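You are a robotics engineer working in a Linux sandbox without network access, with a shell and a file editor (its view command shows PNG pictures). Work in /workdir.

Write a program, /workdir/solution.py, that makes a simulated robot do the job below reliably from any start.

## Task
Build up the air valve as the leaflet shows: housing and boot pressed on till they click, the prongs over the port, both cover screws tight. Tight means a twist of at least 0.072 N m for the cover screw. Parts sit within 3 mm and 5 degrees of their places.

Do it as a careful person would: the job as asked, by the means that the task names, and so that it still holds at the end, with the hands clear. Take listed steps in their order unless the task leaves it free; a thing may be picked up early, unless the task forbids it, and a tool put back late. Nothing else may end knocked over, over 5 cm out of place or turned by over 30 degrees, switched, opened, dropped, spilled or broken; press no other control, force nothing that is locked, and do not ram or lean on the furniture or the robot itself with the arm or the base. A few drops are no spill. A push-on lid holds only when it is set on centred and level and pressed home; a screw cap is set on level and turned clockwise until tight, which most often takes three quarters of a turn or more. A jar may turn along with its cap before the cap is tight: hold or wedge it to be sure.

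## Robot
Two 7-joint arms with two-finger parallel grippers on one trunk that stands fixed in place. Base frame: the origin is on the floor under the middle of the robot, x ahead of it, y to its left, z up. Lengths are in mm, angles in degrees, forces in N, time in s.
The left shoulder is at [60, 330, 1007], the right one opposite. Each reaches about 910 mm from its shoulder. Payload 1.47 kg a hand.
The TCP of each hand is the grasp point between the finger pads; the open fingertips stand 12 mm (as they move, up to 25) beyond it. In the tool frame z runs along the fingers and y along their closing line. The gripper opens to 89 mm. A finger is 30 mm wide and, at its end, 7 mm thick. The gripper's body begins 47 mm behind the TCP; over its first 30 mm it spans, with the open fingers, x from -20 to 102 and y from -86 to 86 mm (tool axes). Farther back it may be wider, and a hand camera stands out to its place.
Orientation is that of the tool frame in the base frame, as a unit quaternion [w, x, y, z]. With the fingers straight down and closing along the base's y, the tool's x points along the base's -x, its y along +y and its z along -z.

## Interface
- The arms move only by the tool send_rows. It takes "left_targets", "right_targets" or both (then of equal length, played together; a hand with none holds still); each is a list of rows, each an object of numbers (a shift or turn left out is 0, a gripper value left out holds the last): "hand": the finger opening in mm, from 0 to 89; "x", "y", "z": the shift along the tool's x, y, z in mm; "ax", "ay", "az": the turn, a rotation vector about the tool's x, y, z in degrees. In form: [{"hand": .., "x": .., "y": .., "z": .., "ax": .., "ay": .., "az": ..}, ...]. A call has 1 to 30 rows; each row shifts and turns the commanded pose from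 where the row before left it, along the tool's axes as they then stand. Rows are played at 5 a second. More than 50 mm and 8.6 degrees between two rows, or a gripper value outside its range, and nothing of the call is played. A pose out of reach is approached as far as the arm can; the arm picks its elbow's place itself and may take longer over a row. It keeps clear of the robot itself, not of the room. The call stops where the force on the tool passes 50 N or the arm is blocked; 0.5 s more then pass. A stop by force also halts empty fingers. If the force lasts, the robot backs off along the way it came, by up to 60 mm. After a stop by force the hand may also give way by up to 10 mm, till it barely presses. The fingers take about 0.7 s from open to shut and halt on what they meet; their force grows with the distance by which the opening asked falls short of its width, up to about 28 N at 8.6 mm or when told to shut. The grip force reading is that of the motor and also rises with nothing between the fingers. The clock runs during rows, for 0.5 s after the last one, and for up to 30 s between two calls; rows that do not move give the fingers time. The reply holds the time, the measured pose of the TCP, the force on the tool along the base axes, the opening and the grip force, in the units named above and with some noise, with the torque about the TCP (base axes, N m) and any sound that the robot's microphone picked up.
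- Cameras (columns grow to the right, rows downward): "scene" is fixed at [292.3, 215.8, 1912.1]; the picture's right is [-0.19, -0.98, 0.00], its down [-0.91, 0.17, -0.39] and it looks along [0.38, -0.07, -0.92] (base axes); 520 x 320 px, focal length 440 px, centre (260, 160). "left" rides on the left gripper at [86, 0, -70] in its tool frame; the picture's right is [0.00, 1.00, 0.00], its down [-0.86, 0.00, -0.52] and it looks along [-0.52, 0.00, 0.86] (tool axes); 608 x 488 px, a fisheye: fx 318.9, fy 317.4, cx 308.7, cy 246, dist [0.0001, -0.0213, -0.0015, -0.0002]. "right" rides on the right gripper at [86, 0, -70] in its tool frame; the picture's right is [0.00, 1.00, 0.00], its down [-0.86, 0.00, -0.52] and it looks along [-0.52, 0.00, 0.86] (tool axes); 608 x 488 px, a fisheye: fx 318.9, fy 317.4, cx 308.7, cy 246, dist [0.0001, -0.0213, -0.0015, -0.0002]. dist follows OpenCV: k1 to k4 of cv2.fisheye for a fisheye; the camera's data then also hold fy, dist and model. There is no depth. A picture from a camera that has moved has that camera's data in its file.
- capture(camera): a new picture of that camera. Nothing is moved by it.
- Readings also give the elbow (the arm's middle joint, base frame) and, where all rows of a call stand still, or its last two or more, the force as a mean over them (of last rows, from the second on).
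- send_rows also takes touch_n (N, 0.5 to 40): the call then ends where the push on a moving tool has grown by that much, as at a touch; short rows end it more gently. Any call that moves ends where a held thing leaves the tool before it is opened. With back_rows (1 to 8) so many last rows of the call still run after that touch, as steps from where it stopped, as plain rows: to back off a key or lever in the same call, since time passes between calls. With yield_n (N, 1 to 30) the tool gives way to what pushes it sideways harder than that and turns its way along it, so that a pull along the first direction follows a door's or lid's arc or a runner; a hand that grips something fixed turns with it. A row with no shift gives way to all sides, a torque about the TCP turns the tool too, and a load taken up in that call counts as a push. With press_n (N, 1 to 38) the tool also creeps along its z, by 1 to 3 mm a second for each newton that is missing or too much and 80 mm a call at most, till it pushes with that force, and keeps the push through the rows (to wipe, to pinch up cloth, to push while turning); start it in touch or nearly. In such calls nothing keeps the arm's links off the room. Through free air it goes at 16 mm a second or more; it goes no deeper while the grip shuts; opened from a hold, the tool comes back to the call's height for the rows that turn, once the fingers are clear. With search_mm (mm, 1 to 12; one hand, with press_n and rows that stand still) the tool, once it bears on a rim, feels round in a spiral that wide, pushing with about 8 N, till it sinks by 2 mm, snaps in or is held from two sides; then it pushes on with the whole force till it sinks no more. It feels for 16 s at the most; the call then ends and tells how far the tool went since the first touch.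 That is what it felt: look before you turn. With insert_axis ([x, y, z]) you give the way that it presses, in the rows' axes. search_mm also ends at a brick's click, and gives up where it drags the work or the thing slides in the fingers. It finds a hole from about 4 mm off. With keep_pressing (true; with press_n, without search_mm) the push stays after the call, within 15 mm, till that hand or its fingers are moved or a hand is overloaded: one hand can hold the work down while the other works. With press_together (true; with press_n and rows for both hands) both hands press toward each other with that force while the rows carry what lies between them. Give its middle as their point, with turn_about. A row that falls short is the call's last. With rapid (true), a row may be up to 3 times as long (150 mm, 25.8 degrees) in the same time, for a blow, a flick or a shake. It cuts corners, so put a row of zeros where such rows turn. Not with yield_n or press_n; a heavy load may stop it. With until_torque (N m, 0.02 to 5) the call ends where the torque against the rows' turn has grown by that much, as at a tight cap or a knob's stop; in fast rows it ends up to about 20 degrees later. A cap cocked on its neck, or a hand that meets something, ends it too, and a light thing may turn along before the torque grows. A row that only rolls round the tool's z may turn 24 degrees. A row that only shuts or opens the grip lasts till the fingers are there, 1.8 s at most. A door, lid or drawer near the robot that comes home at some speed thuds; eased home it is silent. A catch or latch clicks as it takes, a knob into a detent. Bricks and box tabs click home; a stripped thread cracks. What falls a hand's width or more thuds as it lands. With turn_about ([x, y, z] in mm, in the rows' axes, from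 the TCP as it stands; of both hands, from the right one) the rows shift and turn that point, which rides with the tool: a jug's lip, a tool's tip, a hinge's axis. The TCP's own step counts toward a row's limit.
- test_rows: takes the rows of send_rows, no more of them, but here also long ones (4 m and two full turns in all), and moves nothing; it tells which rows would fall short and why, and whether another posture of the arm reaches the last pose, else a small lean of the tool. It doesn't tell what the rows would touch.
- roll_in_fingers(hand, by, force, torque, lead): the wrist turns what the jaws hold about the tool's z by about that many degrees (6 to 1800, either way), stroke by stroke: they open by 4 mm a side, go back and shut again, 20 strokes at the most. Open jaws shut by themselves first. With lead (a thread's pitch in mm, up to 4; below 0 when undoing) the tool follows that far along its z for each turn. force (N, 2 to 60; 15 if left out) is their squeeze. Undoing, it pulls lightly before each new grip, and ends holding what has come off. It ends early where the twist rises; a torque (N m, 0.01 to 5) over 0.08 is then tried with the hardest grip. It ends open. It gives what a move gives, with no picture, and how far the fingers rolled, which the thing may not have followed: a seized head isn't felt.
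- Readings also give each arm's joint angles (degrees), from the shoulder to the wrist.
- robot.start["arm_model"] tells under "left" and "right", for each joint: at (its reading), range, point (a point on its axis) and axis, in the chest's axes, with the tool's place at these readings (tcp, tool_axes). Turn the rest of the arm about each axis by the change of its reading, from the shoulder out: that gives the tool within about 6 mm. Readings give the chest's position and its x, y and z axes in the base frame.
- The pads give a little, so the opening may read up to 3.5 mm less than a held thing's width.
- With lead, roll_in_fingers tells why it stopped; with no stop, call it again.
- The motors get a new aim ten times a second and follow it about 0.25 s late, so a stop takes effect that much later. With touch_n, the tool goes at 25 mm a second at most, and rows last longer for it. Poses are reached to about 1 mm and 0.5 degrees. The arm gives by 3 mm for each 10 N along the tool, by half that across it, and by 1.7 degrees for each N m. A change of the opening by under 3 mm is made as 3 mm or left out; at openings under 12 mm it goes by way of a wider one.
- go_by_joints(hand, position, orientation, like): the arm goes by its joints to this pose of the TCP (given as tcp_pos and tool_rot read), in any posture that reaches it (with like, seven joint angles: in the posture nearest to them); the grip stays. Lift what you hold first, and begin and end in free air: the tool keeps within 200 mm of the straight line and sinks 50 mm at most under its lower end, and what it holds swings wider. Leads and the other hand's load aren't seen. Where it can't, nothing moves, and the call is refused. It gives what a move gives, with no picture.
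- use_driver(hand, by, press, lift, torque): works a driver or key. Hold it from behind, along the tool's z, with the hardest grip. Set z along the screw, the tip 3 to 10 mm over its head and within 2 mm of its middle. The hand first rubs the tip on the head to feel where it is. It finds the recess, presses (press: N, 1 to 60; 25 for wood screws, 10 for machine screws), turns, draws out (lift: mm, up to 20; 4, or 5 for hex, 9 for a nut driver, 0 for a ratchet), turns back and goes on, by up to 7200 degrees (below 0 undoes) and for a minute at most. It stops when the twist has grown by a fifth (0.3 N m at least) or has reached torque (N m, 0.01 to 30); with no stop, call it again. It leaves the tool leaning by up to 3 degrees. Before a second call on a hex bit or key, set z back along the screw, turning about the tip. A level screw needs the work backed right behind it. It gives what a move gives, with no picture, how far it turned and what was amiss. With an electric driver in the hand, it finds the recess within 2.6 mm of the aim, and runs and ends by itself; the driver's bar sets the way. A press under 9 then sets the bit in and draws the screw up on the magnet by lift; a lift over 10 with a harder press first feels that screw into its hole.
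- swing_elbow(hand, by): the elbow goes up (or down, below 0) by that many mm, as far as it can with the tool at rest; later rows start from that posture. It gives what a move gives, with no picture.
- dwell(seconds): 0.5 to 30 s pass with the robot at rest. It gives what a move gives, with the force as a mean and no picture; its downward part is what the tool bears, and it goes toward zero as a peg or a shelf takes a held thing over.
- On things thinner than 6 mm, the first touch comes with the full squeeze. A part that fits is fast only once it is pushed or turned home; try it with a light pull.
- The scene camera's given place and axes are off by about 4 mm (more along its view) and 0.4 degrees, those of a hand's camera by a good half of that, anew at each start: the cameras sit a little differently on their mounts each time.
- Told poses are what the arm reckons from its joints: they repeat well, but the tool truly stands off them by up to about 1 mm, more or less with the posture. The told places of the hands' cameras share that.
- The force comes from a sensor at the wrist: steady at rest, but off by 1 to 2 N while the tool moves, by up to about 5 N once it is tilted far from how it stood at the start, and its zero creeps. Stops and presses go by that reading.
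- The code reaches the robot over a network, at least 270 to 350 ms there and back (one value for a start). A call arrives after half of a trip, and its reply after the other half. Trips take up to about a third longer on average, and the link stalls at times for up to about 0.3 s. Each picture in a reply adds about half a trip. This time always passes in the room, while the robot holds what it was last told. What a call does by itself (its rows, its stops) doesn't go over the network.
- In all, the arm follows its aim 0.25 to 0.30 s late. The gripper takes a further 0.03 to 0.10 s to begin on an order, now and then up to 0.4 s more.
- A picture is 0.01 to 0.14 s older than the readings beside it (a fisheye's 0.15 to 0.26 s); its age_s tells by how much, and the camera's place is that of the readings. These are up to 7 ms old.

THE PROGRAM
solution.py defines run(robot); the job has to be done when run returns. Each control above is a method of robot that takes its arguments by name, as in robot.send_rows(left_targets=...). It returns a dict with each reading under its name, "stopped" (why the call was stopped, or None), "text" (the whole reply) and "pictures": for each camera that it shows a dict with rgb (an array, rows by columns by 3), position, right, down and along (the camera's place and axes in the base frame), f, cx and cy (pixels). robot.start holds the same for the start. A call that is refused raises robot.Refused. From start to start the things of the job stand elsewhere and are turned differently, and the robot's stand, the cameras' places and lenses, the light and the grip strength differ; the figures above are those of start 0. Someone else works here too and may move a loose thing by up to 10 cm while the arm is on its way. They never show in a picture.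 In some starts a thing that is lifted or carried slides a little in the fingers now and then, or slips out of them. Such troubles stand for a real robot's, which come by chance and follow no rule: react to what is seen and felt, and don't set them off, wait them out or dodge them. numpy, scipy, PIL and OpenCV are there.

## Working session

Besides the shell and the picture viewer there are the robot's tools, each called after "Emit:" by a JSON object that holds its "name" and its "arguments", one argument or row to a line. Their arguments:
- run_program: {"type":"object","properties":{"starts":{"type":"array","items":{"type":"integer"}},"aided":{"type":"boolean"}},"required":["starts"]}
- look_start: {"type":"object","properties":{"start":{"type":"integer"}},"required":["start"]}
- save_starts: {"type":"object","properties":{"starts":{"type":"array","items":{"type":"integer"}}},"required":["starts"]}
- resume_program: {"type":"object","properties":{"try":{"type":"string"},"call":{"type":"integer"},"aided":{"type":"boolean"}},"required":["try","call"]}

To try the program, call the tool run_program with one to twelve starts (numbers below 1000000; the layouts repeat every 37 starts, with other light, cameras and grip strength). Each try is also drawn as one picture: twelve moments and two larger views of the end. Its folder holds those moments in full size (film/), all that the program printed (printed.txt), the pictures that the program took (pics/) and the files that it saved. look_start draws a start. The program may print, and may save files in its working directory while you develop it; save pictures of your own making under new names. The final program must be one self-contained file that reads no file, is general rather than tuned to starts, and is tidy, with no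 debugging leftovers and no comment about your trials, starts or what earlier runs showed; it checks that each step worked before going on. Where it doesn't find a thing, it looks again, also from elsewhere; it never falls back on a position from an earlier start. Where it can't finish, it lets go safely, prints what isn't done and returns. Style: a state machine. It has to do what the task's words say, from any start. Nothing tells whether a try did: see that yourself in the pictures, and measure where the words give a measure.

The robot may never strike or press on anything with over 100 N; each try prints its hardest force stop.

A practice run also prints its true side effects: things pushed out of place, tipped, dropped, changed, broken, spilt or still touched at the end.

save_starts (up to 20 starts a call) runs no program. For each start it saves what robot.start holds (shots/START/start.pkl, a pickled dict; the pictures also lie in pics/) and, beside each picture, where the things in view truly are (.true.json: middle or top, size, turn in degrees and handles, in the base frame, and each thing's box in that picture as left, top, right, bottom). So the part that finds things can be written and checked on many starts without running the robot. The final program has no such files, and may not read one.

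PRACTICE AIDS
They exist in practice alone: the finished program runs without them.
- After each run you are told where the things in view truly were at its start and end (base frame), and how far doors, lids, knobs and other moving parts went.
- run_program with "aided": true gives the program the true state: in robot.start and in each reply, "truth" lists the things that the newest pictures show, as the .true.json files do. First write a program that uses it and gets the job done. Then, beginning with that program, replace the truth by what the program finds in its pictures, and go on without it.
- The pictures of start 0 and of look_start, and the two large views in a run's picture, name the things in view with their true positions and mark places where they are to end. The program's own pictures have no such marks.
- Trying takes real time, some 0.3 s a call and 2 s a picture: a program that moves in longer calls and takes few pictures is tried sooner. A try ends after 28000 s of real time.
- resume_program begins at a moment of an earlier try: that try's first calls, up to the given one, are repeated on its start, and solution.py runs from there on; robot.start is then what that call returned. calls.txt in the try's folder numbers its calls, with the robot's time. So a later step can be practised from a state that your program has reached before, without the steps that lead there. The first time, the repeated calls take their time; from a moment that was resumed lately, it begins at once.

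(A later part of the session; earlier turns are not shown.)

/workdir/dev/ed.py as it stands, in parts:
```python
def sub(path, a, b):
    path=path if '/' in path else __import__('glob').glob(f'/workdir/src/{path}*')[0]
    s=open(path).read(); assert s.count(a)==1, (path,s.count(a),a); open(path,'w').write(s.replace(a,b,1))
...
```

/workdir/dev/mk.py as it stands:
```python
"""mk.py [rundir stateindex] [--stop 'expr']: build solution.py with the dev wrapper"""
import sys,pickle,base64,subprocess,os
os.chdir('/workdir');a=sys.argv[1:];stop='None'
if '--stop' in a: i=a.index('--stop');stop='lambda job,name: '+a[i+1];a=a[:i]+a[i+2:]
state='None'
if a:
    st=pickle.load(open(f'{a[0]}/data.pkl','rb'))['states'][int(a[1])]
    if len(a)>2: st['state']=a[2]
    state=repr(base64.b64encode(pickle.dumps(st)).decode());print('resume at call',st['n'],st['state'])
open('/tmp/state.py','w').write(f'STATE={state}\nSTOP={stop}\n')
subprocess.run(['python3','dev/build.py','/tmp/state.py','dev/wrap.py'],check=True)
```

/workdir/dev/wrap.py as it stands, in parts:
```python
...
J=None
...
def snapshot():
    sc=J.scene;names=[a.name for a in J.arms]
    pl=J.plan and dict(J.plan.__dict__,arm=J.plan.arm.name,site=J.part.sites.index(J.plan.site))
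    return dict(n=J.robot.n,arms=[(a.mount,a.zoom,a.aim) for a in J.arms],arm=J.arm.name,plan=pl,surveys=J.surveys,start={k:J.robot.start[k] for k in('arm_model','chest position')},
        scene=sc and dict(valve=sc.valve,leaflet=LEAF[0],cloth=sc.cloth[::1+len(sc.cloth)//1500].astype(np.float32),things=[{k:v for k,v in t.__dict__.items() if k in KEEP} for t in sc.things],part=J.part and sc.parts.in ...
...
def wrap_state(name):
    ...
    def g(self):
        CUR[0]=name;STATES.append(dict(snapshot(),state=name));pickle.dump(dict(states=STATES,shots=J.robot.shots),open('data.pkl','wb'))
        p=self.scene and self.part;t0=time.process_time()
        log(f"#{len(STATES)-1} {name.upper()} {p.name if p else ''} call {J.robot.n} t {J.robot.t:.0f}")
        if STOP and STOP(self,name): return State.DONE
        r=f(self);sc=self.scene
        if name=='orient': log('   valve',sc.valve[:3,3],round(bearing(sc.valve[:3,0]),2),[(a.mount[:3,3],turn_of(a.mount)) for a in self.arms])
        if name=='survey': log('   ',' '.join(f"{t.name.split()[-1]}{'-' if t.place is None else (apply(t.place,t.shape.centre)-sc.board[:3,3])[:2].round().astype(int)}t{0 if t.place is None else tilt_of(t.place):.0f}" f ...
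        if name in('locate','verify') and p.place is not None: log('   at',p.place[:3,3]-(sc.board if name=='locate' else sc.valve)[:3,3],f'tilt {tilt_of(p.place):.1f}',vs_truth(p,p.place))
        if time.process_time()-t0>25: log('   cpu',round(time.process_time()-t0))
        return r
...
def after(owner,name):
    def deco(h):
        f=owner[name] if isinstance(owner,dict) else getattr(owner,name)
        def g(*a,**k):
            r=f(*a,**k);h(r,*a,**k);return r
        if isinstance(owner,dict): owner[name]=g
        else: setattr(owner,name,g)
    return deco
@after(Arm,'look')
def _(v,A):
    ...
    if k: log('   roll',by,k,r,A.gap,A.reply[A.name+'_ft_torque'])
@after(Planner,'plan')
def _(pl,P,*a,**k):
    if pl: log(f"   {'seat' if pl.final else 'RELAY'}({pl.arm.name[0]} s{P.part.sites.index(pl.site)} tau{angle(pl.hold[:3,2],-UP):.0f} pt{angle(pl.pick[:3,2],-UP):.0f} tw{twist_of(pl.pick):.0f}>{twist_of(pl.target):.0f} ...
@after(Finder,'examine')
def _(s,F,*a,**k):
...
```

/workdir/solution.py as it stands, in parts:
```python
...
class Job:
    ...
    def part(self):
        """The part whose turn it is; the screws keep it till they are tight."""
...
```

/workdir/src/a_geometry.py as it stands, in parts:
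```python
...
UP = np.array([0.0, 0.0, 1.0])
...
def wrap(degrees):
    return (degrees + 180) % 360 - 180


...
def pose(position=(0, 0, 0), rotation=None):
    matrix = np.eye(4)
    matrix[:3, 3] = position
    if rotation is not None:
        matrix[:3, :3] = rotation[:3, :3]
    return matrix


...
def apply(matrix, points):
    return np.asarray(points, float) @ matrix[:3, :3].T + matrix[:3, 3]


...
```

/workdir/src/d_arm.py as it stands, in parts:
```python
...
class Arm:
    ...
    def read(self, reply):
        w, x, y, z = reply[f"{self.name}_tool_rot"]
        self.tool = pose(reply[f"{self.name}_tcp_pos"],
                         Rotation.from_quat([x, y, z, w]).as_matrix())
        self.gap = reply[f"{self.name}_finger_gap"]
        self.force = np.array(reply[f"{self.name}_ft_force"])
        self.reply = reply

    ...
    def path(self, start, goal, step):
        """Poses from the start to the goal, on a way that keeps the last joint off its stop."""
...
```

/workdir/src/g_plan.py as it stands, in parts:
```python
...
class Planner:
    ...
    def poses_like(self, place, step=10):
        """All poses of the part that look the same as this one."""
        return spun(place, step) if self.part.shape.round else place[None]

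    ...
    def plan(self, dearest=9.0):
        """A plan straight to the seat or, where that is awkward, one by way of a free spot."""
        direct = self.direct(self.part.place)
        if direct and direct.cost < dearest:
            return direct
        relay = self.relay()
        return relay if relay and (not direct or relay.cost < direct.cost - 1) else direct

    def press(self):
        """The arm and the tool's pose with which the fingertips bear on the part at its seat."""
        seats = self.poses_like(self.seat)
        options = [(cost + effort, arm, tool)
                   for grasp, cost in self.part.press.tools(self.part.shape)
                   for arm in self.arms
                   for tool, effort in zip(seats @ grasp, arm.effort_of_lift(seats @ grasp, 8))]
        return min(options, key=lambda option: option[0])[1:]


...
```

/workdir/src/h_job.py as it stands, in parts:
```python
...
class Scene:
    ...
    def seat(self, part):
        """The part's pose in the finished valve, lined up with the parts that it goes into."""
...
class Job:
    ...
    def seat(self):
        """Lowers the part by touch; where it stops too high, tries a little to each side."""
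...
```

```bash
cd /workdir; cat src/c_vision.py src/f_search.py
```

```text
# -------------------------------------------------------------------------------------- vision


def gripper_boxes(gap):
    """The gripper as boxes (x0, x1, y0, y1, z0, z1) of the tool frame."""
    tip, y = tip_length(gap), gap / 2
    finger = [(-16, 16, y, y + 6.5, tip - 41, tip), (-9, 9, y, y + 12, tip - 41, tip - 9),
              (-16, 16, y - 2, y + 20, tip - 52, tip - 40), (-16, 16, 0, y + 32, -75, tip - 52),
              (-9, 9, 0, y + 51, -75, tip - 64)]
    other = [(x0, x1, -y1, -y0, z0, z1) for x0, x1, y0, y1, z0, z1 in finger]
    return np.array(finger + other + [(-25, 25, -51, 51, -82, -46)], float)


def box_points(box, step, edges_only=False):
    points = lattice(*(span(low, high, step) for low, high in box.reshape(3, 2)))
    return points[((points == box[::2]) | (points == box[1::2])).sum(1) > edges_only]


class Gripper:
    """The gripper as a thing that can hide others."""

    def __init__(self, gap):
        self.boxes = gripper_boxes(gap)

    def hides(self, points, eye):
        low, high = ((self.boxes[:, None, k::2] - points) / (eye - points + 1e-9) for k in (0, 1))
        enter, leave = np.minimum(low, high).max(-1), np.maximum(low, high).min(-1)
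        return ((enter < leave) & (leave > 0) & (enter < 1)).any(0)


class View:
    """A picture of a hand camera."""

    def __init__(self, picture, arm):
        self.arm, self.tool, self.gap = arm, arm.tool, arm.gap
        axes = np.column_stack([picture[name] for name in ("right", "down", "along")])
        self.told = pose(picture["position"], Rotation.from_matrix(axes).as_matrix())
        self.focal = np.array([picture["f"], picture["fy"]])
        self.middle = np.array([picture["cx"], picture["cy"]])
        self.lens = [*picture["dist"][::-1], 1.0]
        self.rgb = picture["rgb"]
        self.image = cv2.GaussianBlur(picture["rgb"].astype(np.float32), (0, 0), 0.6)
        self.slopes = [cv2.Scharr(self.image, -1, dx, 1 - dx, scale=1 / 32) for dx in (1, 0)]
        self.open = np.zeros(self.image.shape[:2], np.uint8)
        cv2.circle(self.open, np.round(self.middle).astype(int).tolist(), 300, 1, -1)
        self.open[:3] = self.open[-3:] = 0
        self.whole = self.open.copy()
        for box in gripper_boxes(arm.gap):
            points = box_points(box + [-1, 1, -1, 1, 0, 1], 12)
            hull = cv2.convexHull(self.project(apply(self.tool, points[points[:, 2] > -90])))
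            cv2.fillConvexPoly(self.open, np.round(hull).astype(np.int32), 0)

    @property
    def camera(self):
        return self.told @ self.arm.mount

    def with_fingers(self):
        """The same view with the fingers not masked out."""
        view = copy.copy(self)
        view.open = self.whole
        return view

    def project(self, points):
        camera = self.camera
        local = (points - camera[:3, 3]) @ camera[:3, :3]
        off_axis = np.hypot(local[..., 0], local[..., 1]) + 1e-9
        theta = np.arctan2(off_axis, local[..., 2])
        scale = self.arm.zoom * theta * np.polyval(self.lens, theta ** 2) / off_axis
        return (self.middle + self.focal * local[..., :2] * scale[..., None]).astype(np.float32)

    def sample(self, image, pixels, method=cv2.INTER_LINEAR):
        return cv2.remap(image, pixels.astype(np.float32), None, method)

    def shows(self, pixels):
        column, row = np.moveaxis(np.round(pixels).astype(int), -1, 0)
        rows, columns = self.open.shape
        return self.open[np.clip(row, 0, rows - 1), np.clip(column, 0, columns - 1)] > 0

    def unhidden(self, points, things):
        """Which points can be seen past the gripper and the things, given as (shape, pose)."""
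        seen = self.shows(self.project(points))
        for shape, place in things:
            back = inverse(place)
            seen[seen] = ~shape.hides(apply(back, points[seen]), apply(back, self.camera[:3, 3]))
        return seen


class Edges:
    """The visible edges of a shape in a view, each with the image edges found across it."""

    def __init__(self, view, shape, place, others, reach):
        self.view = view
        eye = view.camera[:3, 3]
        points, tangents = shape.outline(apply(inverse(place), eye))
        tangents = tangents @ place[:3, :3].T
        world = apply(place, points)
        seen = (view.unhidden(world, [(shape, place), *others])
                & (abs(np.sum(unit(world - eye) * tangents, 1)) < 0.95))
        self.points, world = points[seen], world[seen]
        self.pixels = view.project(world)
        along = unit(view.project(world + 0.3 * tangents[seen]) - self.pixels)
        self.across = along[:, ::-1] * [1, -1]
        self.gain = np.column_stack([self.offset(world + step) for step in np.eye(3)])
        self.found = self.strength = np.zeros((0, 1))
        if not seen.any():
            return
        steps = np.arange(-reach - 0.5, reach + 0.6, 0.5)
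        strip = self.pixels[:, None] + steps[:, None] * self.across[:, None]
        dx, dy = (sum(view.sample(slope, strip + side * along[:, None], cv2.INTER_CUBIC)
                      for side in (-0.8, 0.8)) for slope in view.slopes)
        slope, skew = (np.linalg.norm(dx * d[:, None, :1] + dy * d[:, None, 1:], axis=2)
                       for d in (self.across, along))
        before, peak, after = slope[:, :-2], slope[:, 1:-1], slope[:, 2:]
        is_peak = (peak >= before) & (peak > after) & view.shows(strip[:, 1:-1])
        bend = np.maximum(2 * peak - before - after, 1e-6)
        self.found = steps[1:-1] + 0.25 * (after - before) / bend * is_peak
        light = view.sample(view.image, strip).mean(2)[:, 1:-1] + 20
        contrast = np.maximum(peak - 1.5 * skew[:, 1:-1], 0) / light
        self.strength = is_peak * contrast ** 2 / (contrast ** 2 + 0.12 ** 2)

    def offset(self, world):
        return np.sum((self.view.project(world) - self.pixels) * self.across, 1)

    def match(self, place, blur):
        """How far each edge is from its match in the image, in pixels, and how sure that is."""
        miss = self.found - self.offset(apply(place, self.points))[:, None]
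        weight = self.strength * np.exp(-0.5 * (miss / blur) ** 2)
        total = weight.sum(1)
        return (weight * miss).sum(1) / (total + 1e-9), total / (total + 0.15), weight.max(1)

    def jacobian(self, place, about):
        arms = apply(place, self.points) - about
        return np.hstack([self.gain, np.radians(np.cross(arms, self.gain))])


def moved(place, step, about):
    return shifted(turned(place, step[3:], about), step[:3])


BLURS = (6.0, 4.0, 2.6, 1.7, 1.1, 0.8)
EDGE_NOISE = 2.0        # pixels; generous, since the errors of neighbouring points go together


def fit(shape, guess, views, doubt, others=(), blurs=BLURS[2:], frame=None):
    """Moves the guess till its edges match.

    `doubt` is how far off the guess may be along and about the axes of `frame`. Returns the pose
    and, for every visible edge point, how well the pictures bear it out (0 to 1).
    """
    frame = pose(apply(guess, shape.centre)) if frame is None else frame
    axes, pivot = np.kron(np.eye(2), frame[:3, :3]), apply(inverse(guess), frame[:3, 3])
    place, total, stiffness = guess, np.zeros(6), axes / np.square(doubt) @ axes.T
    for blur in blurs:
        edges = [Edges(view, shape, place, others, np.ceil(2.2 * blur)) for view in views]
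        for _ in range(4):
            about = apply(place, pivot)
            miss, weight, _ = map(np.concatenate, zip(*(e.match(place, blur) for e in edges)))
            rows = np.vstack([e.jacobian(place, about) for e in edges])
            weighted = rows.T * weight / max(EDGE_NOISE, 1.5 * blur) ** 2
            step = np.linalg.solve(weighted @ rows + stiffness, weighted @ miss - stiffness @ total)
            place, total = moved(place, step, about), total + step
    return place, np.concatenate([e.match(place, 1.0)[2] for e in edges])


def borne_out(support):
    return support.sum() / (len(support) + 10)


def pose_in_hand(shape, hold, view):
    """A held part's pose in the tool's frame: as it was grasped, unless it has slid or swung."""
    skin, pad = apply(hold, shape.skin), gripper_boxes(view.gap)[0]
    distance = np.linalg.norm(np.maximum(np.maximum(pad[::2] - skin, skin - pad[1::2]), 0), axis=1)
    contact = apply(view.tool, skin[distance < distance.min() + 1].mean(0) * [1, 0, 1])
    place, closing = view.tool @ hold, view.tool[:3, 1]
    upward = unit(UP - closing * closing[2])
    attempt = functools.partial(
        fit, shape, views=[view.with_fingers()], others=[(Gripper(view.gap), view.tool)],
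        frame=pose(contact, np.column_stack([np.cross(closing, upward), closing, upward])))
    best, support = attempt(place, doubt=(0.4, 0.3, 0.3, 3, 0.5, 3), blurs=BLURS[3:])
    score = max(borne_out(support) + 0.12, 1.4 * borne_out(support))
    for slide, swung in itertools.product((0, 4, 9), (0, -12, 12, -25, 25)):
        guess = shifted(turned(place, swung * closing, contact), -slide * upward)
        found, support = attempt(guess, doubt=(0.15, 0.3, 3, 3, 5, 3))
        if borne_out(support) > score:
            best, score = found, borne_out(support)
    return inverse(view.tool) @ best


def calibrate(shape, place, views):
    """Finds the thing's pose and the true mounts of the cameras together."""
    arms = list({view.arm: None for view in views})
    doubt = np.array([5, 5, 0.5, 0.3, 0.3, 5] + [2, 2, 2, 0.3, 0.3, 0.3, 0.005] * len(arms))
    total = np.zeros(len(doubt))
    for blur in BLURS + BLURS[-1:]:
        edges = [Edges(view, shape, place, (), np.ceil(2.2 * blur)) for view in views]
        for _ in range(4):
            about = apply(place, shape.centre)
            normal, pull = np.diag(doubt ** -2.0), -total / doubt ** 2
            for e in edges:
                camera, first = e.view.camera, 6 + 7 * arms.index(e.view.arm)
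                rows = np.zeros((len(e.points), len(doubt)))
                rows[:, :6] = e.jacobian(place, about)
                rows[:, first:first + 6] = -(e.jacobian(place, camera[:3, 3])
                                             @ np.kron(np.eye(2), camera[:3, :3]))
                rows[:, first + 6] = np.sum((e.pixels - e.view.middle) * e.across, 1)
                miss, weight, _ = e.match(place, blur)
                weighted = rows.T * weight / max(EDGE_NOISE, 1.5 * blur) ** 2
                normal, pull = normal + weighted @ rows, pull + weighted @ miss
            step = np.linalg.solve(normal, pull)
            place, total = moved(place, step[:6], about), total + step
            for arm, change in zip(arms, step[6:].reshape(-1, 7)):
                arm.mount = arm.mount @ pose(change[:3], turn(change[3:6]))
                arm.zoom *= 1 + change[6]
    return place, np.concatenate([e.match(place, 1.0)[2] for e in edges])


# ---------------------------------------------------------------------------- finding the parts

# Mean and spread of (log red/green, log blue/green, log brightness), relative to the table.
COLOURS = {"table": ((0, 0, 0), (0.025, 0.035, 0.5)),
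           "board": ((0.03, -0.09, 0.25), (0.03, 0.06, 0.5)),
           "steel": ((-0.095, 0.135, 0.45), (0.035, 0.045, 0.5)),
           "rubber": ((-0.1, 0.15, -0.5), (0.035, 0.05, 0.4)),
           "brown": ((0.02, 0.14, -0.6), (0.06, 0.05, 0.4)),
           "brass": ((0.08, -0.49, 0.1), (0.06, 0.12, 0.6)),
           "red": ((0.55, 0.02, -0.2), (0.17, 0.08, 0.7)),
           "green": ((-0.42, -0.07, -0.4), (0.13, 0.08, 0.7)),
           "blue": ((-0.5, 0.5, -0.3), (0.15, 0.15, 0.7))}
GREYS = {"steel", "rubber", "brown"}        # light and shade turn these into one another


def classify(view, board):
    """Gives the view, for every colour, the chance that each pixel has it."""
    red, green, blue = np.moveaxis(np.log(view.image + 2), 2, 0)
    features = np.dstack([red - green, blue - green, (red + green + blue) / 3])
    wood = lattice(span(*BENCH[:2], 9), span(*BENCH[2:], 9), [-6])
    on_board = (abs(wood[:, :2]) < [105, 360]).all(1)
    pixels = view.project(apply(board, wood))
    samples = view.sample(features, pixels[None])[0] - np.outer(on_board, COLOURS["board"][0])
    shown = view.shows(pixels)
    samples = samples[shown] if shown.any() else samples
    miss = np.linalg.norm((samples - np.median(samples, axis=0))[:, :2], axis=1)
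    features -= np.median(samples[miss <= np.percentile(miss, 65)], axis=0)
    likelihood = {}
    for name, (mean, spread) in COLOURS.items():
        distance = np.square((features - np.float32(mean)) / np.float32(spread)).sum(2)
        likelihood[name] = (1 + distance / 6) ** -4.5 / float(np.prod(spread))
    total = sum(likelihood.values())
    view.colours = {name: value / total for name, value in likelihood.items()}
    view.brightness = features[..., 2].copy()
    view.yellowness = -features[..., 1] * (view.colours["table"] + view.colours["board"])
    border = apply(board, at_height(walk(rectangle(*BENCH), 10)[0], TABLE_TOP - BOARD_TOP))
    view.bench = cv2.fillPoly(np.zeros_like(view.open),
                              [np.round(view.project(border)).astype(np.int32)], 1) * view.open
    return view


def on_plane(view, image, xs, ys, z):
    """The image laid on a level plane, and how much each cell of that counts."""
    points = lattice(xs, ys, [z]).reshape(len(xs), len(ys), 3)
    pixels, sight = view.project(points), view.camera[:3, 3] - points
    weight = 1e4 * sight[..., 2] ** 2 / np.sum(sight ** 2, -1) ** 2
    return view.sample(image, pixels), (weight * view.shows(pixels)).astype(np.float32)


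def mosaic(views, images, xs, ys, z):
    """The mean of the images on a level plane."""
    layers = [on_plane(view, image, xs, ys, z) for view, image in zip(views, images)]
    values, weights = np.swapaxes(layers, 0, 1)
    return (values * weights).sum(0) / (weights.sum(0) + 1e-3)


def find_board(views):
    """The rough pose of the board, from its colour and the blue plate in its middle."""
    xs, ys = np.arange(300, 950, 4.0), np.arange(-650, 650, 4.0)
    wood = mosaic(views, [view.yellowness for view in views], xs, ys, BOARD_TOP) / 0.09
    plate = mosaic(views, [view.colours["blue"] for view in views], xs, ys, BOARD_TOP)
    cells = lattice(np.arange(-200, 201, 4.0), np.arange(-420, 421, 4.0), [0])
    best = (-np.inf, None)
    for yaw in range(-24, 25, 2):
        x, y, _ = abs(cells @ turn(yaw * UP)).T.reshape(3, 101, 211)
        rim = np.maximum(x - 105, y - 360)
        outline = np.where(abs(rim) < 25, -np.clip(rim / 4, -1, 1), 0).astype(np.float32)
        middle = ((x < 52) & (y < 72)).astype(np.float32)
        outline[outline < 0] *= outline[outline > 0].sum() / -outline[outline < 0].sum()
        score = (cv2.filter2D(wood, -1, outline, borderType=cv2.BORDER_CONSTANT)
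                 + cv2.filter2D(plate, -1, middle, borderType=cv2.BORDER_CONSTANT))
        i, j = np.unravel_index(score.argmax(), score.shape)
        if score[i, j] > best[0]:
            best = (score[i, j], pose([xs[i], ys[j], BOARD_TOP], turn(yaw * UP)))
    return best[1]


def find_leaflet(views, board):
    """The pose of the leaflet, from the step in brightness at its foot."""
    xs, ys = board[0, 3] + np.arange(60, 330, 3.0), board[1, 3] + np.arange(-600, 600, 3.0)
    light = mosaic(views, [np.clip(view.brightness, 0, 0.7) for view in views], xs, ys, TABLE_TOP)
    cells = lattice(np.arange(-120, 121, 3.0), np.arange(-240, 241, 3.0), [0])
    best = (-np.inf, None)
    for yaw in np.arange(-21, 22, 1.5):
        x, y, _ = (cells @ turn(yaw * UP)).T.reshape(3, 81, 161)
        foot = np.where(abs(y) < 210, np.sign(x), -1.0 * (x > 0)) * (abs(x) < 12) * (abs(y) < 240)
        score = cv2.filter2D(light, -1, foot.astype(np.float32), borderType=cv2.BORDER_REPLICATE)
        i, j = np.unravel_index(score.argmax(), score.shape)
        if score[i, j] > best[0]:
            best = (score[i, j], pose([xs[i], ys[j], TABLE_TOP], turn(yaw * UP) @ LEAFLET_LEAN))
    return fit(LEAFLET, best[1], views, (2, 4, 0.1, 0.1, 0.1, 1), blurs=BLURS)[0]


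def cover_up(view, mask, cloud):
    """Clears the pixels of the mask that the cloud of points covers."""
    column, row = np.round(view.project(cloud)).astype(int).T
    inside = (column >= 0) & (column < mask.shape[1]) & (row >= 0) & (row < mask.shape[0])
    covered = np.zeros(mask.shape, np.uint8)
    covered[row[inside], column[inside]] = 1
    scale = view.focal[0] / np.linalg.norm(cloud.mean(0) - view.camera[:3, 3])
    mask[cv2.dilate(covered, disc(int(np.ceil(1.6 * scale)))) > 0] = 0


def colour_share(part, place, views, others):
    """How much of the part's visible surface has its colours."""
    skin, shares = apply(place, part.shape.skin[::3]), [0.0]
    for view in views:
        pixels = view.project(skin[view.unhidden(skin, [(part.shape, place), *others])])
        if len(pixels):
            shares.extend(sum(view.sample(view.colours[name], pixels[None])[0]
                              for name in part.colours))
    return np.mean(shares)


def stances(shape, tilts, yaws, step=None):
    """Poses of a shape with its centre over the origin and its lowest point at height 0."""
    found = []
    for tilt, yaw in itertools.product(tilts, yaws):
        apart = 360 if tilt % 180 == 0 else step or (15 if 60 < tilt < 100 else 30)
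        for direction in range(0, 360, apart):
            rotation = turn(tilt * heading(direction)) @ turn(yaw * UP)
            x, y, _ = rotation @ shape.centre
            found.append(pose([-x, -y, -(shape.skin @ rotation[2]).min()], rotation))
    return found


@dataclass
class Sighting:
    place: np.ndarray
    fill: float                 # how much of the part's colour is in its silhouette; 1 is usual
    sharpness: float = 0.0      # how well its edges show; 1 is usual
    unsupported: float = 0.0    # how far it would hang in the air or sink into the bench

    @property
    def convincing(self):
        return self.fill > 0.3 and self.sharpness > 0.6 and self.merit > 1.8

    @property
    def merit(self):
        return (min(self.fill, 1.5) + 2 * min(self.sharpness, 1.5)
                - 0.2 * np.clip(self.unsupported - 1, 0, 5))


class Finder:
    """Looks for a part in some views, leaving out what is known to be something else."""

    def __init__(self, part, views, relief, clouds):
        self.part, self.shape, self.views, self.relief = part, part.shape, views, relief
        self.cell = max(0.7, self.shape.radius / 24)
        self.half = int((1.6 * self.shape.radius + 12) / self.cell)
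        self.skin = self.shape.skin[::1 + len(self.shape.skin) // 5000]
        self.masks = [view.bench.copy() for view in views]
        for view, mask in zip(views, self.masks):
            for cloud in clouds:
                cover_up(view, mask, cloud)
        colours = set(part.colours) | (GREYS if GREYS & set(part.colours) else set())
        self.evidence = [mask * (sum(view.colours[name] for name in colours)
                                 / np.float32(0.5 * part.solidity) - 1)
                         for view, mask in zip(views, self.masks)]

    def spots(self, xs, ys, count):
        """The places where most of the part's colours are gathered."""
        z = BOARD_TOP + min(self.shape.height / 2, 28) - 6
        size, share = 0.6 * min(self.shape.radius, 45), 1.0
        steps = np.arange(-24, 25) * (xs[1] - xs[0])
        distance = np.hypot(steps, steps[:, None])
        if self.shape.height < 0.3 * self.shape.radius:     # a flat ring
            distance = 3 * (distance - self.shape.profile[:, 0].mean())
        kernel = np.exp(-0.5 * (distance / size) ** 2)
        for name in self.part.colours:
            images = [view.colours[name] * mask for view, mask in zip(self.views, self.masks)]
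            gathered = cv2.filter2D(mosaic(self.views, images, xs, ys, z), -1, kernel / kernel.sum())
            share *= np.maximum(gathered, 0) ** (1 / len(self.part.colours))
        share *= self.relief.height(lattice(xs, ys, [0]), 4).reshape(share.shape) < BOARD_TOP + 22
        peaks = np.argwhere((share == ndimage.maximum_filter(share, 3)) & (share > 0.03))
        spots = []
        for i, j in sorted(peaks, key=lambda cell: -share[tuple(cell)]):
            spot = np.array([xs[i], ys[j], z])
            if all(np.linalg.norm((spot - other)[:2]) > max(10, size)
                   for other in spots + self.part.ruled_out):
                spots.append(spot)
        return spots[:count]

    def best_views(self, point, count=4):
        """The indices of the views that show this place best."""
        near = point + np.vstack([np.eye(3), -np.eye(3)]) * min(self.shape.radius, 30)
        worth = []
        for view in self.views:
            sight = view.camera[:3, 3] - point
            worth.append(view.unhidden(near + 8 * UP, [(self.relief, np.eye(4))]).mean() ** 2
                         * sight[2] ** 2 / (sight @ sight) ** 2)
        return [i for i in np.argsort(worth)[::-1][:count] if worth[i] > 0.08 * max(worth)]

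    def patches(self, spot, slide):
        """For each good view: the eye's offset, the evidence round the spot, and its weight."""
        steps = np.arange(-self.half - slide, self.half + slide + 1) * self.cell
        for i in self.best_views(spot):
            evidence, weight = on_plane(self.views[i], self.evidence[i], spot[0] + steps,
                                        spot[1] + steps, spot[2])
            yield self.views[i].camera[:3, 3] - spot, evidence * weight, weight.mean()

    def silhouette(self, place, spot, eye):
        points = apply(place, self.skin) - spot
        shadow = eye[:2] + (points[:, :2] - eye[:2]) * eye[2] / (eye[2] - points[:, 2:])
        cells = np.clip(shadow / self.cell + self.half + 0.5, 0, 2 * self.half).astype(int)
        image = np.zeros((2 * self.half + 1,) * 2, np.float32)
        image[cells[:, 0], cells[:, 1]] = 1
        size = 2 * int(0.65 * self.shape.step / self.cell + 1) + 1
        return cv2.morphologyEx(image, cv2.MORPH_CLOSE, np.ones((size, size), np.uint8))

    def match(self, spot, poses, reach):
        """Shifts each pose by up to `reach`, to where its silhouette holds most of the colour."""
        slide = int(reach / self.cell)
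        size = (fft.next_fast_len(2 * (self.half + slide) + 1, real=True),) * 2
        spectra = np.zeros((len(poses), size[0], size[0] // 2 + 1), np.complex64)
        usual = 1e-9
        for eye, evidence, weight in self.patches(spot, slide):
            silhouettes = np.array([self.silhouette(place, spot, eye) for place in poses])
            spectra += fft.rfft2(evidence, size) * fft.rfft2(silhouettes, size).conj()
            usual += silhouettes.sum() / len(poses) * weight
        scores = fft.irfft2(spectra, size)[:, :2 * slide + 1, :2 * slide + 1]
        found = []
        for score, place in zip(scores, poses):
            i, j = np.unravel_index(score.argmax(), score.shape)
            shift = self.cell * np.array([i - slide, j - slide, 0])
            found.append(Sighting(shifted(place, shift), score[i, j] / usual))
        return sorted(found, key=lambda sighting: -sighting.fill)

    def fill(self, place):
        """The colour inside the silhouette, less the same colour just outside of it."""
        spot, total, usual = apply(place, self.shape.centre), 0.0, 1e-9
        for eye, evidence, weight in self.patches(spot, 0):
            inside = self.silhouette(place, spot, eye)
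            near, far = (cv2.dilate(inside, disc(int(r / self.cell + 1))) for r in (1.5, 5))
            total += np.sum(evidence * inside - np.maximum(evidence, 0) * (far - near))
            usual += inside.sum() * weight
        return total / usual

    def refine(self, place, doubt=(4, 4, 1, 12, 12, 12)):
        """Fits the edges from this guess."""
        views = [self.views[i] for i in self.best_views(apply(place, self.shape.centre))]
        if not views:
            return Sighting(place, 0.0)
        place, support = fit(self.shape, place, views, doubt, [(self.relief, np.eye(4))])
        sharpness = borne_out(support) / self.part.sharpness
        above, below = (self.relief.clearance(place, self.skin, margin) for margin in (2, -2))
        return Sighting(place, self.fill(place), sharpness, max(above, -below))

    def settle(self, sighting):
        """The part at rest on a level surface, if the pictures agree with that."""
        place, centre = sighting.place, apply(sighting.place, self.shape.centre)
        rest = min((*self.part.rests.values(), 0, 180), key=lambda tilt: abs(tilt - tilt_of(place)))
        if abs(rest - tilt_of(place)) > 13:
            return sighting
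        place = turned(place, unit(np.cross(UP, place[:3, 2])) * (rest - tilt_of(place)), centre)
        lowest = apply(place, self.shape.skin)[:, 2].min()
        floor = min(self.floors(centre), key=lambda z: abs(z - lowest))
        settled = self.refine(raised(place, floor - lowest), (2, 2, 0.02, 0.05, 0.05, 6))
        return settled if settled.merit > sighting.merit - 0.25 else sighting

    def floors(self, spot):
        around = spot + lattice(*[span(-1, 1, 0.1) * self.shape.radius] * 2, [0])
        ground = self.relief.height(around)
        return [z for z in (TABLE_TOP, BOARD_TOP, RAIL_TOP)
                if (abs(ground - z) < 1.5).any()] or [BOARD_TOP]

    def examine(self, spot, tries=3):
        """The best explanation of a spot as this part."""
        def ranked(at, tilts, yaws, reach):
            return self.match(at, [shifted(stance, [at[0], at[1], z]) for z in self.floors(at)
                                   for stance in stances(self.shape, tilts, yaws)], reach)

        yaws, reach = [0], 5 + 0.6 * self.shape.radius
        if not self.shape.round:
            first = ranked(spot, [0], range(0, 360, 8), reach)[0]
            if first.fill < -0.2:
                return first
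            spot = np.append(apply(first.place, self.shape.centre)[:2], spot[2])
            yaws, reach = bearing(first.place[:3, 0]) + np.array([-6, 0, 6]), 12
        sightings, guesses = ranked(spot, self.part.tilts, yaws, reach), []
        if sightings[0].fill < 0.1:
            return sightings[0]
        for tilt in self.part.tilts:
            guesses.append(next(s for s in sightings if abs(tilt_of(s.place) - tilt) < 1))
        for sighting in sightings:
            if len(guesses) < len(self.part.tilts) + tries and all(
                    angle(sighting.place[:3, 2], guess.place[:3, 2]) > 11 for guess in guesses):
                guesses.append(sighting)
        refined = [self.refine(guess.place) for guess in guesses
                   if guess is guesses[0] or guess.fill > sightings[0].fill - 0.4]
        return self.settle(max(refined, key=lambda sighting: sighting.merit))

    def search(self, xs, ys, wanted=1):
        """Sightings of the part in an area, the best first; the last one stands for none."""
        sightings = []
        for spot in self.spots(xs, ys, 5 + wanted):
            sightings.append(self.examine(spot, 1))
            if sum(s.fill > 0.6 and s.sharpness > 1.15 for s in sightings) >= wanted:
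                break
        return [*sorted((s for s in sightings if s.merit > 0.8), key=lambda s: -s.merit),
                Sighting(None, 0.0)]
```

```bash
cd /workdir; cat dev/ed.py; cat > /tmp/e1.py <<'EOF'
import sys; sys.path.insert(0,'dev')
from ed import *
sub('g_',"""        seats = self.poses_like(self.seat)
        options =""","""        top = apply(self.part.place, self.part.shape.height * UP)
        seats = self.poses_like(pose([*top[:2], self.seat[2, 3]], self.seat))
        options =""")
s=open('dev/wrap.py').read()
s=s.replace("""@after(Planner,'plan')
def _(pl,P,*a,**k):
    if pl:""","""@after(Planner,'plan')
@after(Planner,'relay')
def _(pl,P,*a,**k):
    if pl:""")
s=s.replace("""        else: setattr(owner,name,g)
    return deco""","""        else: setattr(owner,name,g)
        return h
    return deco""")
s=s.replace("pl=J.plan and dict(J.plan.__dict__,arm=J.plan.arm.name,site=J.part.sites.index(J.plan.site))","pl=J.plan and dict(J.plan.__dict__,arm=J.plan.arm.name,site=J.part.sites.index(J.plan.site))")
s=s.replace("if name in('locate','verify') and p.place is not None:","if name in('locate','verify') and p and p.place is not None:")
open('dev/wrap.py','w').write(s)
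EOF
python3 /tmp/e1.py; python3 dev/mk.py; awk 'length>100{print FILENAME": "FNR": "length}' src/*.py; cat dev/lib.py dev/data.py | head -120
```

```text
def sub(path, a, b):
    path=path if '/' in path else __import__('glob').glob(f'/workdir/src/{path}*')[0]
    s=open(path).read(); assert s.count(a)==1, (path,s.count(a),a); open(path,'w').write(s.replace(a,b,1))
def between(path, a, b, new):
    path=path if '/' in path else __import__('glob').glob(f'/workdir/src/{path}*')[0]
    s=open(path).read(); i=s.index(a); j=s.index(b,i+1) if b else len(s); open(path,'w').write(s[:i]+new+s[j:])
src/b3_parts.py: 50: 101
src/f_search.py: 173: 101
src/h_job.py: 38: 101
src/h_job.py: 163: 101
src/h_job.py: 341: 101
import sys,pickle,time,glob,os
sys.path.insert(0,'/workdir/dev')
os.chdir('/workdir')
for _f in sorted(glob.glob('src/*.py')): exec(compile(open(_f).read(),_f,'exec'))
import vt
from vt import tile
np.set_printoptions(precision=2,suppress=True,linewidth=170)
class FakeArm:
    def __init__(s,name): s.name=name;s.mount=np.eye(4);s.zoom=1.0
def mkview(s,arms):
    a=arms[s['hand']];a.tool=s['tool'];a.gap=s['gap'];v=View(s['pic'],a);v.name=s.get('name');v.truth=s.get('truth');return v
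def load(k,run='011'):
    d=pickle.load(open(f'runs/{run}_start{k}/data.pkl','rb'))
    arms={n:FakeArm(n) for n in('left','right')}
    return [mkview(s,arms) for s in d['shots']],d['truth'],arms
def vcrop(v,c,half,n=300,gamma=.65,draw=(),others=()):
    cam=v.camera;c=np.array(c,float);a=unit(c-cam[:3,3]);r=unit(cam[:3,0]-a*(a@cam[:3,0]));d=np.cross(a,r)
    g=(np.arange(n)-n/2+.5)*2*half/n
    uv=v.project(c+g[None,:,None]*r+g[:,None,None]*d)
    im=cv2.remap(v.rgb,uv,None,cv2.INTER_CUBIC)[...,::-1];im=(255*(im/255.)**gamma).astype(np.uint8).copy()
    for sh,pl in draw:
        e=Edges(v,sh,pl,[o for o in list(others)+list(draw) if o[0] is not sh or o[1] is not pl],3);W=apply(pl,e.points)-cam[:3,3]
        if not len(W): continue
        q=e.match(pl,1.0)[2]
        W=W*(np.linalg.norm(c-cam[:3,3])/(W@a))[:,None]
        for w,s in zip(W,q):
            cv2.circle(im,(int((w@r/half/2*n+n/2-.5)*8),int((w@d/half/2*n+n/2-.5)*8)),7,(0,255,0) if s>.4 else (0,0,255),-1,cv2.LINE_AA,3)
    return im
def ortho(v,place,z,half,n,c=(0,0)):
    g=(np.arange(n)-n/2+.5)*2*half/n
    P=np.stack([c[0]-g[:,None]+0*g[None],c[1]-g[None]+0*g[:,None],z+0*g[None]*g[:,None]],-1)
    uv=v.project(apply(place,P));return cv2.remap(v.rgb,uv,None,cv2.INTER_CUBIC)[...,::-1].astype(np.float32),v.shows(uv)
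def gridded(im,half,step=10,gamma=.65,c=(0,0)):
    im=(255*(np.clip(im,0,255)/255.)**gamma).astype(np.uint8).copy();n=len(im)
    G=np.arange(-(half//step)*step,half+1,step)
    for a in G:
        for b in G: cv2.circle(im,(int((n/2-.5-b*n/2/half)*8),int((n/2-.5-a*n/2/half)*8)),8+8*int(a==0 or b==0),(0,255,0),-1,cv2.LINE_AA,3)
    return im
NAMES={'inlet spring':'INLET_SPRING','piston spring':'PISTON_SPRING','inlet poppet':'POPPET','fibre gasket':'GASKET','valve piston':'PISTON','rubber buffer':'BUFFER','thrust ring':'RING','plunger':'PLUNGER','dust boot':'BOOT','cover screw':'SCREW','piston housing':'HOUSING','top cover':'COVER'}
STARTS=(1,4,5,16,20,32)

def calibrated(k,run='011'):
    V,T,arms=load(k,run)
    B=np.array([t for t in T if t['name']=='valve board'][0]['centre'])
    pl,q=calibrate(FLANGE,pose(B+[5,0,97.5]),[v for v in V if v.name=='body'])
    return V,T,arms,pl,B
def pairs(V):
    L=[v for v in V if v.truth];return [(L[i].truth,L[i:i+2]) for i in range(0,len(L),2)]
def truth_guesses(t):
    sh=globals()[NAMES[t['name']]];out=[]
    for h in ([0] if t['tilt']==0 else range(0,360,30)):
        R=turn(heading(h)*t['tilt'])@turn(UP*(t['yaw']+90)*(not sh.round))
        out.append(pose(np.array(t['centre'])-R@sh.centre,R))
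    return sh,out
def truth_fit(t,vs):
    sh,G=truth_guesses(t)
    R=[fit(sh,g,vs,doubt=(3,3,3,1,1,5) if t['tilt']==0 else (3,3,3,15,15,15),blurs=BLURS[2:]) for g in G]
    p,q=max(R,key=lambda r:r[1].mean());return sh,p,q
def rzmap(items,rmax,z0,z1,res=.25,occl=True):
    rs=np.arange(res*4,rmax,res);zs=np.arange(z1,z0,-res);acc=np.zeros((len(zs),len(rs)));cnt=acc.copy()
    for v,sh,p in items:
        for th in np.arange(0,360,9):
            o=heading(th);P=rs[None,:,None]*o+zs[:,None,None]*UP
            W=apply(p,P);uv=v.project(W);t=unit(v.project(W+.3*(p[:3,:3]@np.cross(UP,o)))-uv);n=t[...,::-1]*[1,-1]
            dx,dy=[v.sample(s,uv,cv2.INTER_CUBIC) for s in v.slopes]
            g=np.linalg.norm(dx*n[...,:1]+dy*n[...,1:],axis=-1)/(v.sample(v.image,uv).mean(-1)+20)
            ok=v.shows(uv);acc+=np.sqrt(g)*ok;cnt+=ok
    return acc/np.maximum(cnt,1),rs,zs
def rzimg(m,rs,zs,sh,S=3):
    m=m-cv2.GaussianBlur(m,(0,0),8)*.7
    im=np.clip((m-np.percentile(m,5))/(m.max()-np.percentile(m,5)),0,1);im=cv2.applyColorMap((im*255).astype(np.uint8),cv2.COLORMAP_INFERNO)
    im=cv2.resize(im,None,fx=S,fy=S,interpolation=cv2.INTER_CUBIC);res=rs[1]-rs[0]
    f=lambda r,z:(int(((r-rs[0])/res+.5)*S),int(((zs[0]-z)/res+.5)*S))
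    if len(sh.profile): cv2.polylines(im,[np.array([f(*q) for q in sh.profile])],True,(0,255,0),1)
    for r in range(0,int(rs[-1]),5): cv2.putText(im,str(r),(f(r,0)[0],12),0,.4,(255,255,255));cv2.line(im,(f(r,0)[0],0),(f(r,0)[0],20),(255,255,255))
    for z in range(int(zs[-1])//5*5,int(zs[0]),5): cv2.putText(im,str(z),(0,f(0,z)[1]),0,.4,(255,255,255));cv2.line(im,(0,f(0,z)[1]),(20,f(0,z)[1]),(255,255,255))
    return im
def hcat(ims):
    H=max(i.shape[0] for i in ims);return np.hstack([np.pad(i,((0,H-i.shape[0]),(0,6),(0,0))) for i in ims])
def vcat(ims):
    H=max(i.shape[1] for i in ims);return np.vstack([np.pad(i,((0,6),(0,H-i.shape[1]),(0,0))) for i in ims])
def cached(k):
    D=pickle.load(open('dev/fits.pkl','rb'))[k];V,T,arms=load(k)
    for n,a in arms.items(): a.mount,a.zoom=D['arms'][n]
    return V,T,arms,D['valve'],D['B'],D['P']
def load_run(run):
    """states and views of a run made with the dev wrapper"""
    d=pickle.load(open(f'runs/{run}/data.pkl','rb'));pngs=sorted(glob.glob(f'runs/{run}/pics/*.png'),key=lambda f:int(os.path.basename(f).split('_')[0]))[-len(d['shots']):]
    for s,f in zip(d['shots'],pngs): s['png']=f
    return d
class FR:
    start=pickle.load(open('shots/0/start.pkl','rb'));Refused=RuntimeError
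def job_at(d,i):
    st=d['states'][i];job=Job(FR)
    for a,m in zip(job.arms,st['arms']): a.mount,a.zoom,a.aim=m;a.tool=a.aim
    job.arm=job.arms[st['arm']=='right']
    if st['scene']:
        sc=job.scene=Scene(st['scene']['valve']);sc.cloth=st['scene']['cloth']
        if st['scene'].get('leaflet') is not None: sc.leaflet=apply(st['scene']['leaflet'],LEAFLET_STAND)
        for t,x in zip(sc.things,st['scene']['things']): t.__dict__.update(x)
        job.part=sc.parts[st['scene']['part']] if st['scene'].get('part') is not None else sc.due()
    if st['plan']: job.plan=Plan(**dict(st['plan'],arm=job.arms[st['plan']['arm']=='right'],site=job.part.sites[st['plan']['site']] if isinstance(st['plan']['site'],int) else job.part.sites[0]))
    return job
def view_of(job,s):
    a=job.arms[s['hand']=='right'];a.tool,a.gap=s['tool'],s['gap'];v=View(dict(s['pic'],rgb=cv2.imread(s['png'])[...,::-1].copy()),a);v.truth=s['truth'];return v
def true_of(s,name,near):
    ts=[t for t in s['truth'] if t['name']==name];return min(ts,key=lambda t:np.linalg.norm(t['centre']-near)) if ts else None
exec(open('/workdir/dev/lib.py').read())
def run_of(k): return os.path.basename(sorted(glob.glob(f'runs/03[2345]_start{k}'))[0])
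def surveyed(k,colours=True):
    d=load_run(run_of(k));job=job_at(d,1)
    sv=[s for s in d['shots'] if s['name']=='survey'][:8];V=[view_of(job,s) for s in sv]
    if colours: V=[classify(v,job.scene.board) for v in V]
    T={}
    for s in d['shots']:
        if s['state']<=1:
            for t in s['truth']: T[(t['name'],tuple(t['centre']))]=t
    return job,V,list(T.values())
def true_scene(k):
    """job whose things lie where they truly do"""
```

Emit:
{"name": "run_program", "arguments": {
  "starts": [3,12,13,35],
  "aided": true
}}

```text
start 3: the program ran to its end; ended at 1535 s after 674 calls; force stops 0; side effects: none; picture: runs/037_start3/film.png
truly, at the start (base frame, mm): inlet spring middle [758.0, 457.0, 755.0], turned -7.0 degrees; inlet poppet middle [547.0, 194.0, 770.0], turned 137.0 degrees; fibre gasket middle [590.0, 395.0, 761.0], turned -90.0 degrees; piston spring middle [563.0, 468.0, 758.0], turned 25.0 degrees; valve piston middle [666.0, 406.0, 775.0], turned -178.0 degrees; rubber buffer middle [629.0, -300.0, 747.0], turned 42.0 degrees; thrust ring middle [707.0, -238.0, 762.0], turned -90.0 degrees; top cover middle [693.0, -70.0, 767.0], turned -90.0 degrees; plunger middle [645.0, -172.0, 771.0], turned -90.0 degrees; piston housing middle [703.0, 297.0, 780.0], turned -90.0 degrees; dust boot middle [699.0, -189.0, 762.0], turned -90.0 degrees; cross screwdriver middle [570.0, -145.0, 767.0], turned -90.0 degrees; mounted air valve middle [643.0, 80.0, 802.0], turned -90.0 degrees; valve board middle [645.0, 80.0, 752.0], turned -90.0 degrees
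truly, at the end (base frame, mm): fibre gasket middle [650.0, 80.0, 851.0], turned -132.0 degrees; valve piston middle [651.0, 80.0, 888.0], turned 150.0 degrees; rubber buffer middle [672.0, 96.0, 905.0], turned 87.0 degrees; thrust ring middle [707.0, -238.0, 762.0], turned -90.0 degrees; top cover middle [693.0, -70.0, 767.0], turned -90.0 degrees; plunger middle [645.0, -172.0, 771.0], turned -90.0 degrees; piston housing middle [647.0, 80.0, 872.0], turned -90.0 degrees; cover screw middle [780.0, -22.0, 744.0], turned 89.0 degrees; cover screw middle [492.0, 10.0, 743.0], turned 110.0 degrees; dust boot middle [699.0, -189.0, 762.0], turned -90.0 degrees

start 12: the program ran to its end; ended at 2534 s after 1197 calls; force stops 0; side effects: none; picture: runs/037_start12/film.png
truly, at the start (base frame, mm): inlet spring middle [743.0, 286.0, 755.0], turned 19.0 degrees; inlet poppet middle [492.0, 124.0, 770.0], turned -75.0 degrees; fibre gasket middle [540.0, 345.0, 761.0], turned -90.0 degrees; piston spring middle [515.0, 221.0, 770.0], turned -25.0 degrees; valve piston middle [715.0, 385.0, 763.0], turned -118.0 degrees; rubber buffer middle [638.0, -217.0, 759.0], turned -11.0 degrees; thrust ring middle [657.0, -288.0, 762.0], turned -90.0 degrees; top cover middle [643.0, -120.0, 767.0], turned -90.0 degrees; plunger middle [595.0, -222.0, 771.0], turned -90.0 degrees; piston housing middle [637.0, 195.0, 780.0], turned -90.0 degrees; dust boot middle [592.0, -288.0, 762.0], turned -90.0 degrees; cross screwdriver middle [520.0, -195.0, 767.0], turned -90.0 degrees; mounted air valve middle [593.0, 30.0, 802.0], turned -90.0 degrees; valve board middle [595.0, 30.0, 752.0], turned -90.0 degrees
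truly, at the end (base frame, mm): top cover middle [593.0, 30.0, 912.0], turned -90.0 degrees; plunger middle [600.0, 30.0, 930.0], turned -69.0 degrees; piston housing middle [597.0, 31.0, 872.0], turned -90.0 degrees; cover screw middle [602.0, 77.0, 900.0], turned 92.0 degrees; cover screw middle [602.0, -16.0, 900.0], turned -66.0 degrees; dust boot middle [600.0, 30.0, 928.0], turned -62.0 degrees

start 13: the program ran to its end; ended at 2127 s after 953 calls; force stops 0; side effects: none; picture: runs/037_start13/film.png
truly, at the start (base frame, mm): inlet spring middle [629.0, 364.0, 755.0], turned -39.0 degrees; inlet poppet middle [503.0, -45.0, 770.0], turned -22.0 degrees; fibre gasket middle [540.0, 295.0, 761.0], turned -90.0 degrees; piston spring middle [719.0, 325.0, 758.0], turned 132.0 degrees; valve piston middle [509.0, 181.0, 775.0], turned 111.0 degrees; rubber buffer middle [623.0, -412.0, 747.0], turned -76.0 degrees; thrust ring middle [657.0, -338.0, 762.0], turned -90.0 degrees; top cover middle [642.0, -170.0, 767.0], turned -90.0 degrees; plunger middle [595.0, -272.0, 771.0], turned -90.0 degrees; piston housing middle [637.0, 145.0, 780.0], turned -90.0 degrees; dust boot middle [526.0, -400.0, 750.0], turned -163.0 degrees; cross screwdriver middle [520.0, -245.0, 767.0], turned -90.0 degrees; mounted air valve middle [593.0, -20.0, 802.0], turned -90.0 degrees; valve board middle [595.0, -20.0, 752.0], turned -90.0 degrees
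truly, at the end (base frame, mm): valve piston middle [600.0, -20.0, 888.0], turned 91.0 degrees; thrust ring middle [600.0, -20.0, 905.0], turned -62.0 degrees; top cover middle [593.0, -21.0, 912.0], turned -90.0 degrees; plunger middle [600.0, -21.0, 930.0], turned -63.0 degrees; piston housing middle [597.0, -20.0, 872.0], turned -90.0 degrees; cover screw middle [602.0, 27.0, 900.0], turned 119.0 degrees; cover screw middle [602.0, -66.0, 900.0], turned -168.0 degrees; dust boot middle [600.0, -21.0, 928.0], turned -45.0 degrees; cross screwdriver middle [520.0, -245.0, 767.0], turned -90.0 degrees

start 35: the program ran to its end; ended at 2158 s after 939 calls; force stops 0; side effects: none; picture: runs/037_start35/film.png
truly, at the start (base frame, mm): inlet spring middle [741.0, 264.0, 755.0], turned 26.0 degrees; inlet poppet middle [497.0, 18.0, 770.0], turned 29.0 degrees; fibre gasket middle [540.0, 345.0, 761.0], turned -90.0 degrees; piston spring middle [605.0, 289.0, 770.0], turned 175.0 degrees; valve piston middle [632.0, 415.0, 763.0], turned -118.0 degrees; rubber buffer middle [657.0, -222.0, 759.0], turned -90.0 degrees; thrust ring middle [657.0, -288.0, 762.0], turned -90.0 degrees; top cover middle [643.0, -120.0, 767.0], turned -90.0 degrees; plunger middle [595.0, -222.0, 771.0], turned -90.0 degrees; piston housing middle [637.0, 195.0, 780.0], turned -90.0 degrees; dust boot middle [605.0, -360.0, 750.0], turned -33.0 degrees; cross screwdriver middle [520.0, -195.0, 767.0], turned -90.0 degrees; mounted air valve middle [593.0, 30.0, 802.0], turned -90.0 degrees; valve board middle [595.0, 30.0, 752.0], turned -90.0 degrees
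truly, at the end (base frame, mm): top cover middle [592.0, 30.0, 912.0], turned -91.0 degrees; plunger middle [600.0, 30.0, 930.0], turned -66.0 degrees; piston housing middle [597.0, 31.0, 872.0], turned -90.0 degrees; cover screw middle [602.0, 77.0, 900.0], turned 34.0 degrees; cover screw middle [602.0, -16.0, 900.0], turned 134.0 degrees; dust boot middle [600.0, 30.0, 928.0], turned 75.0 degrees
```

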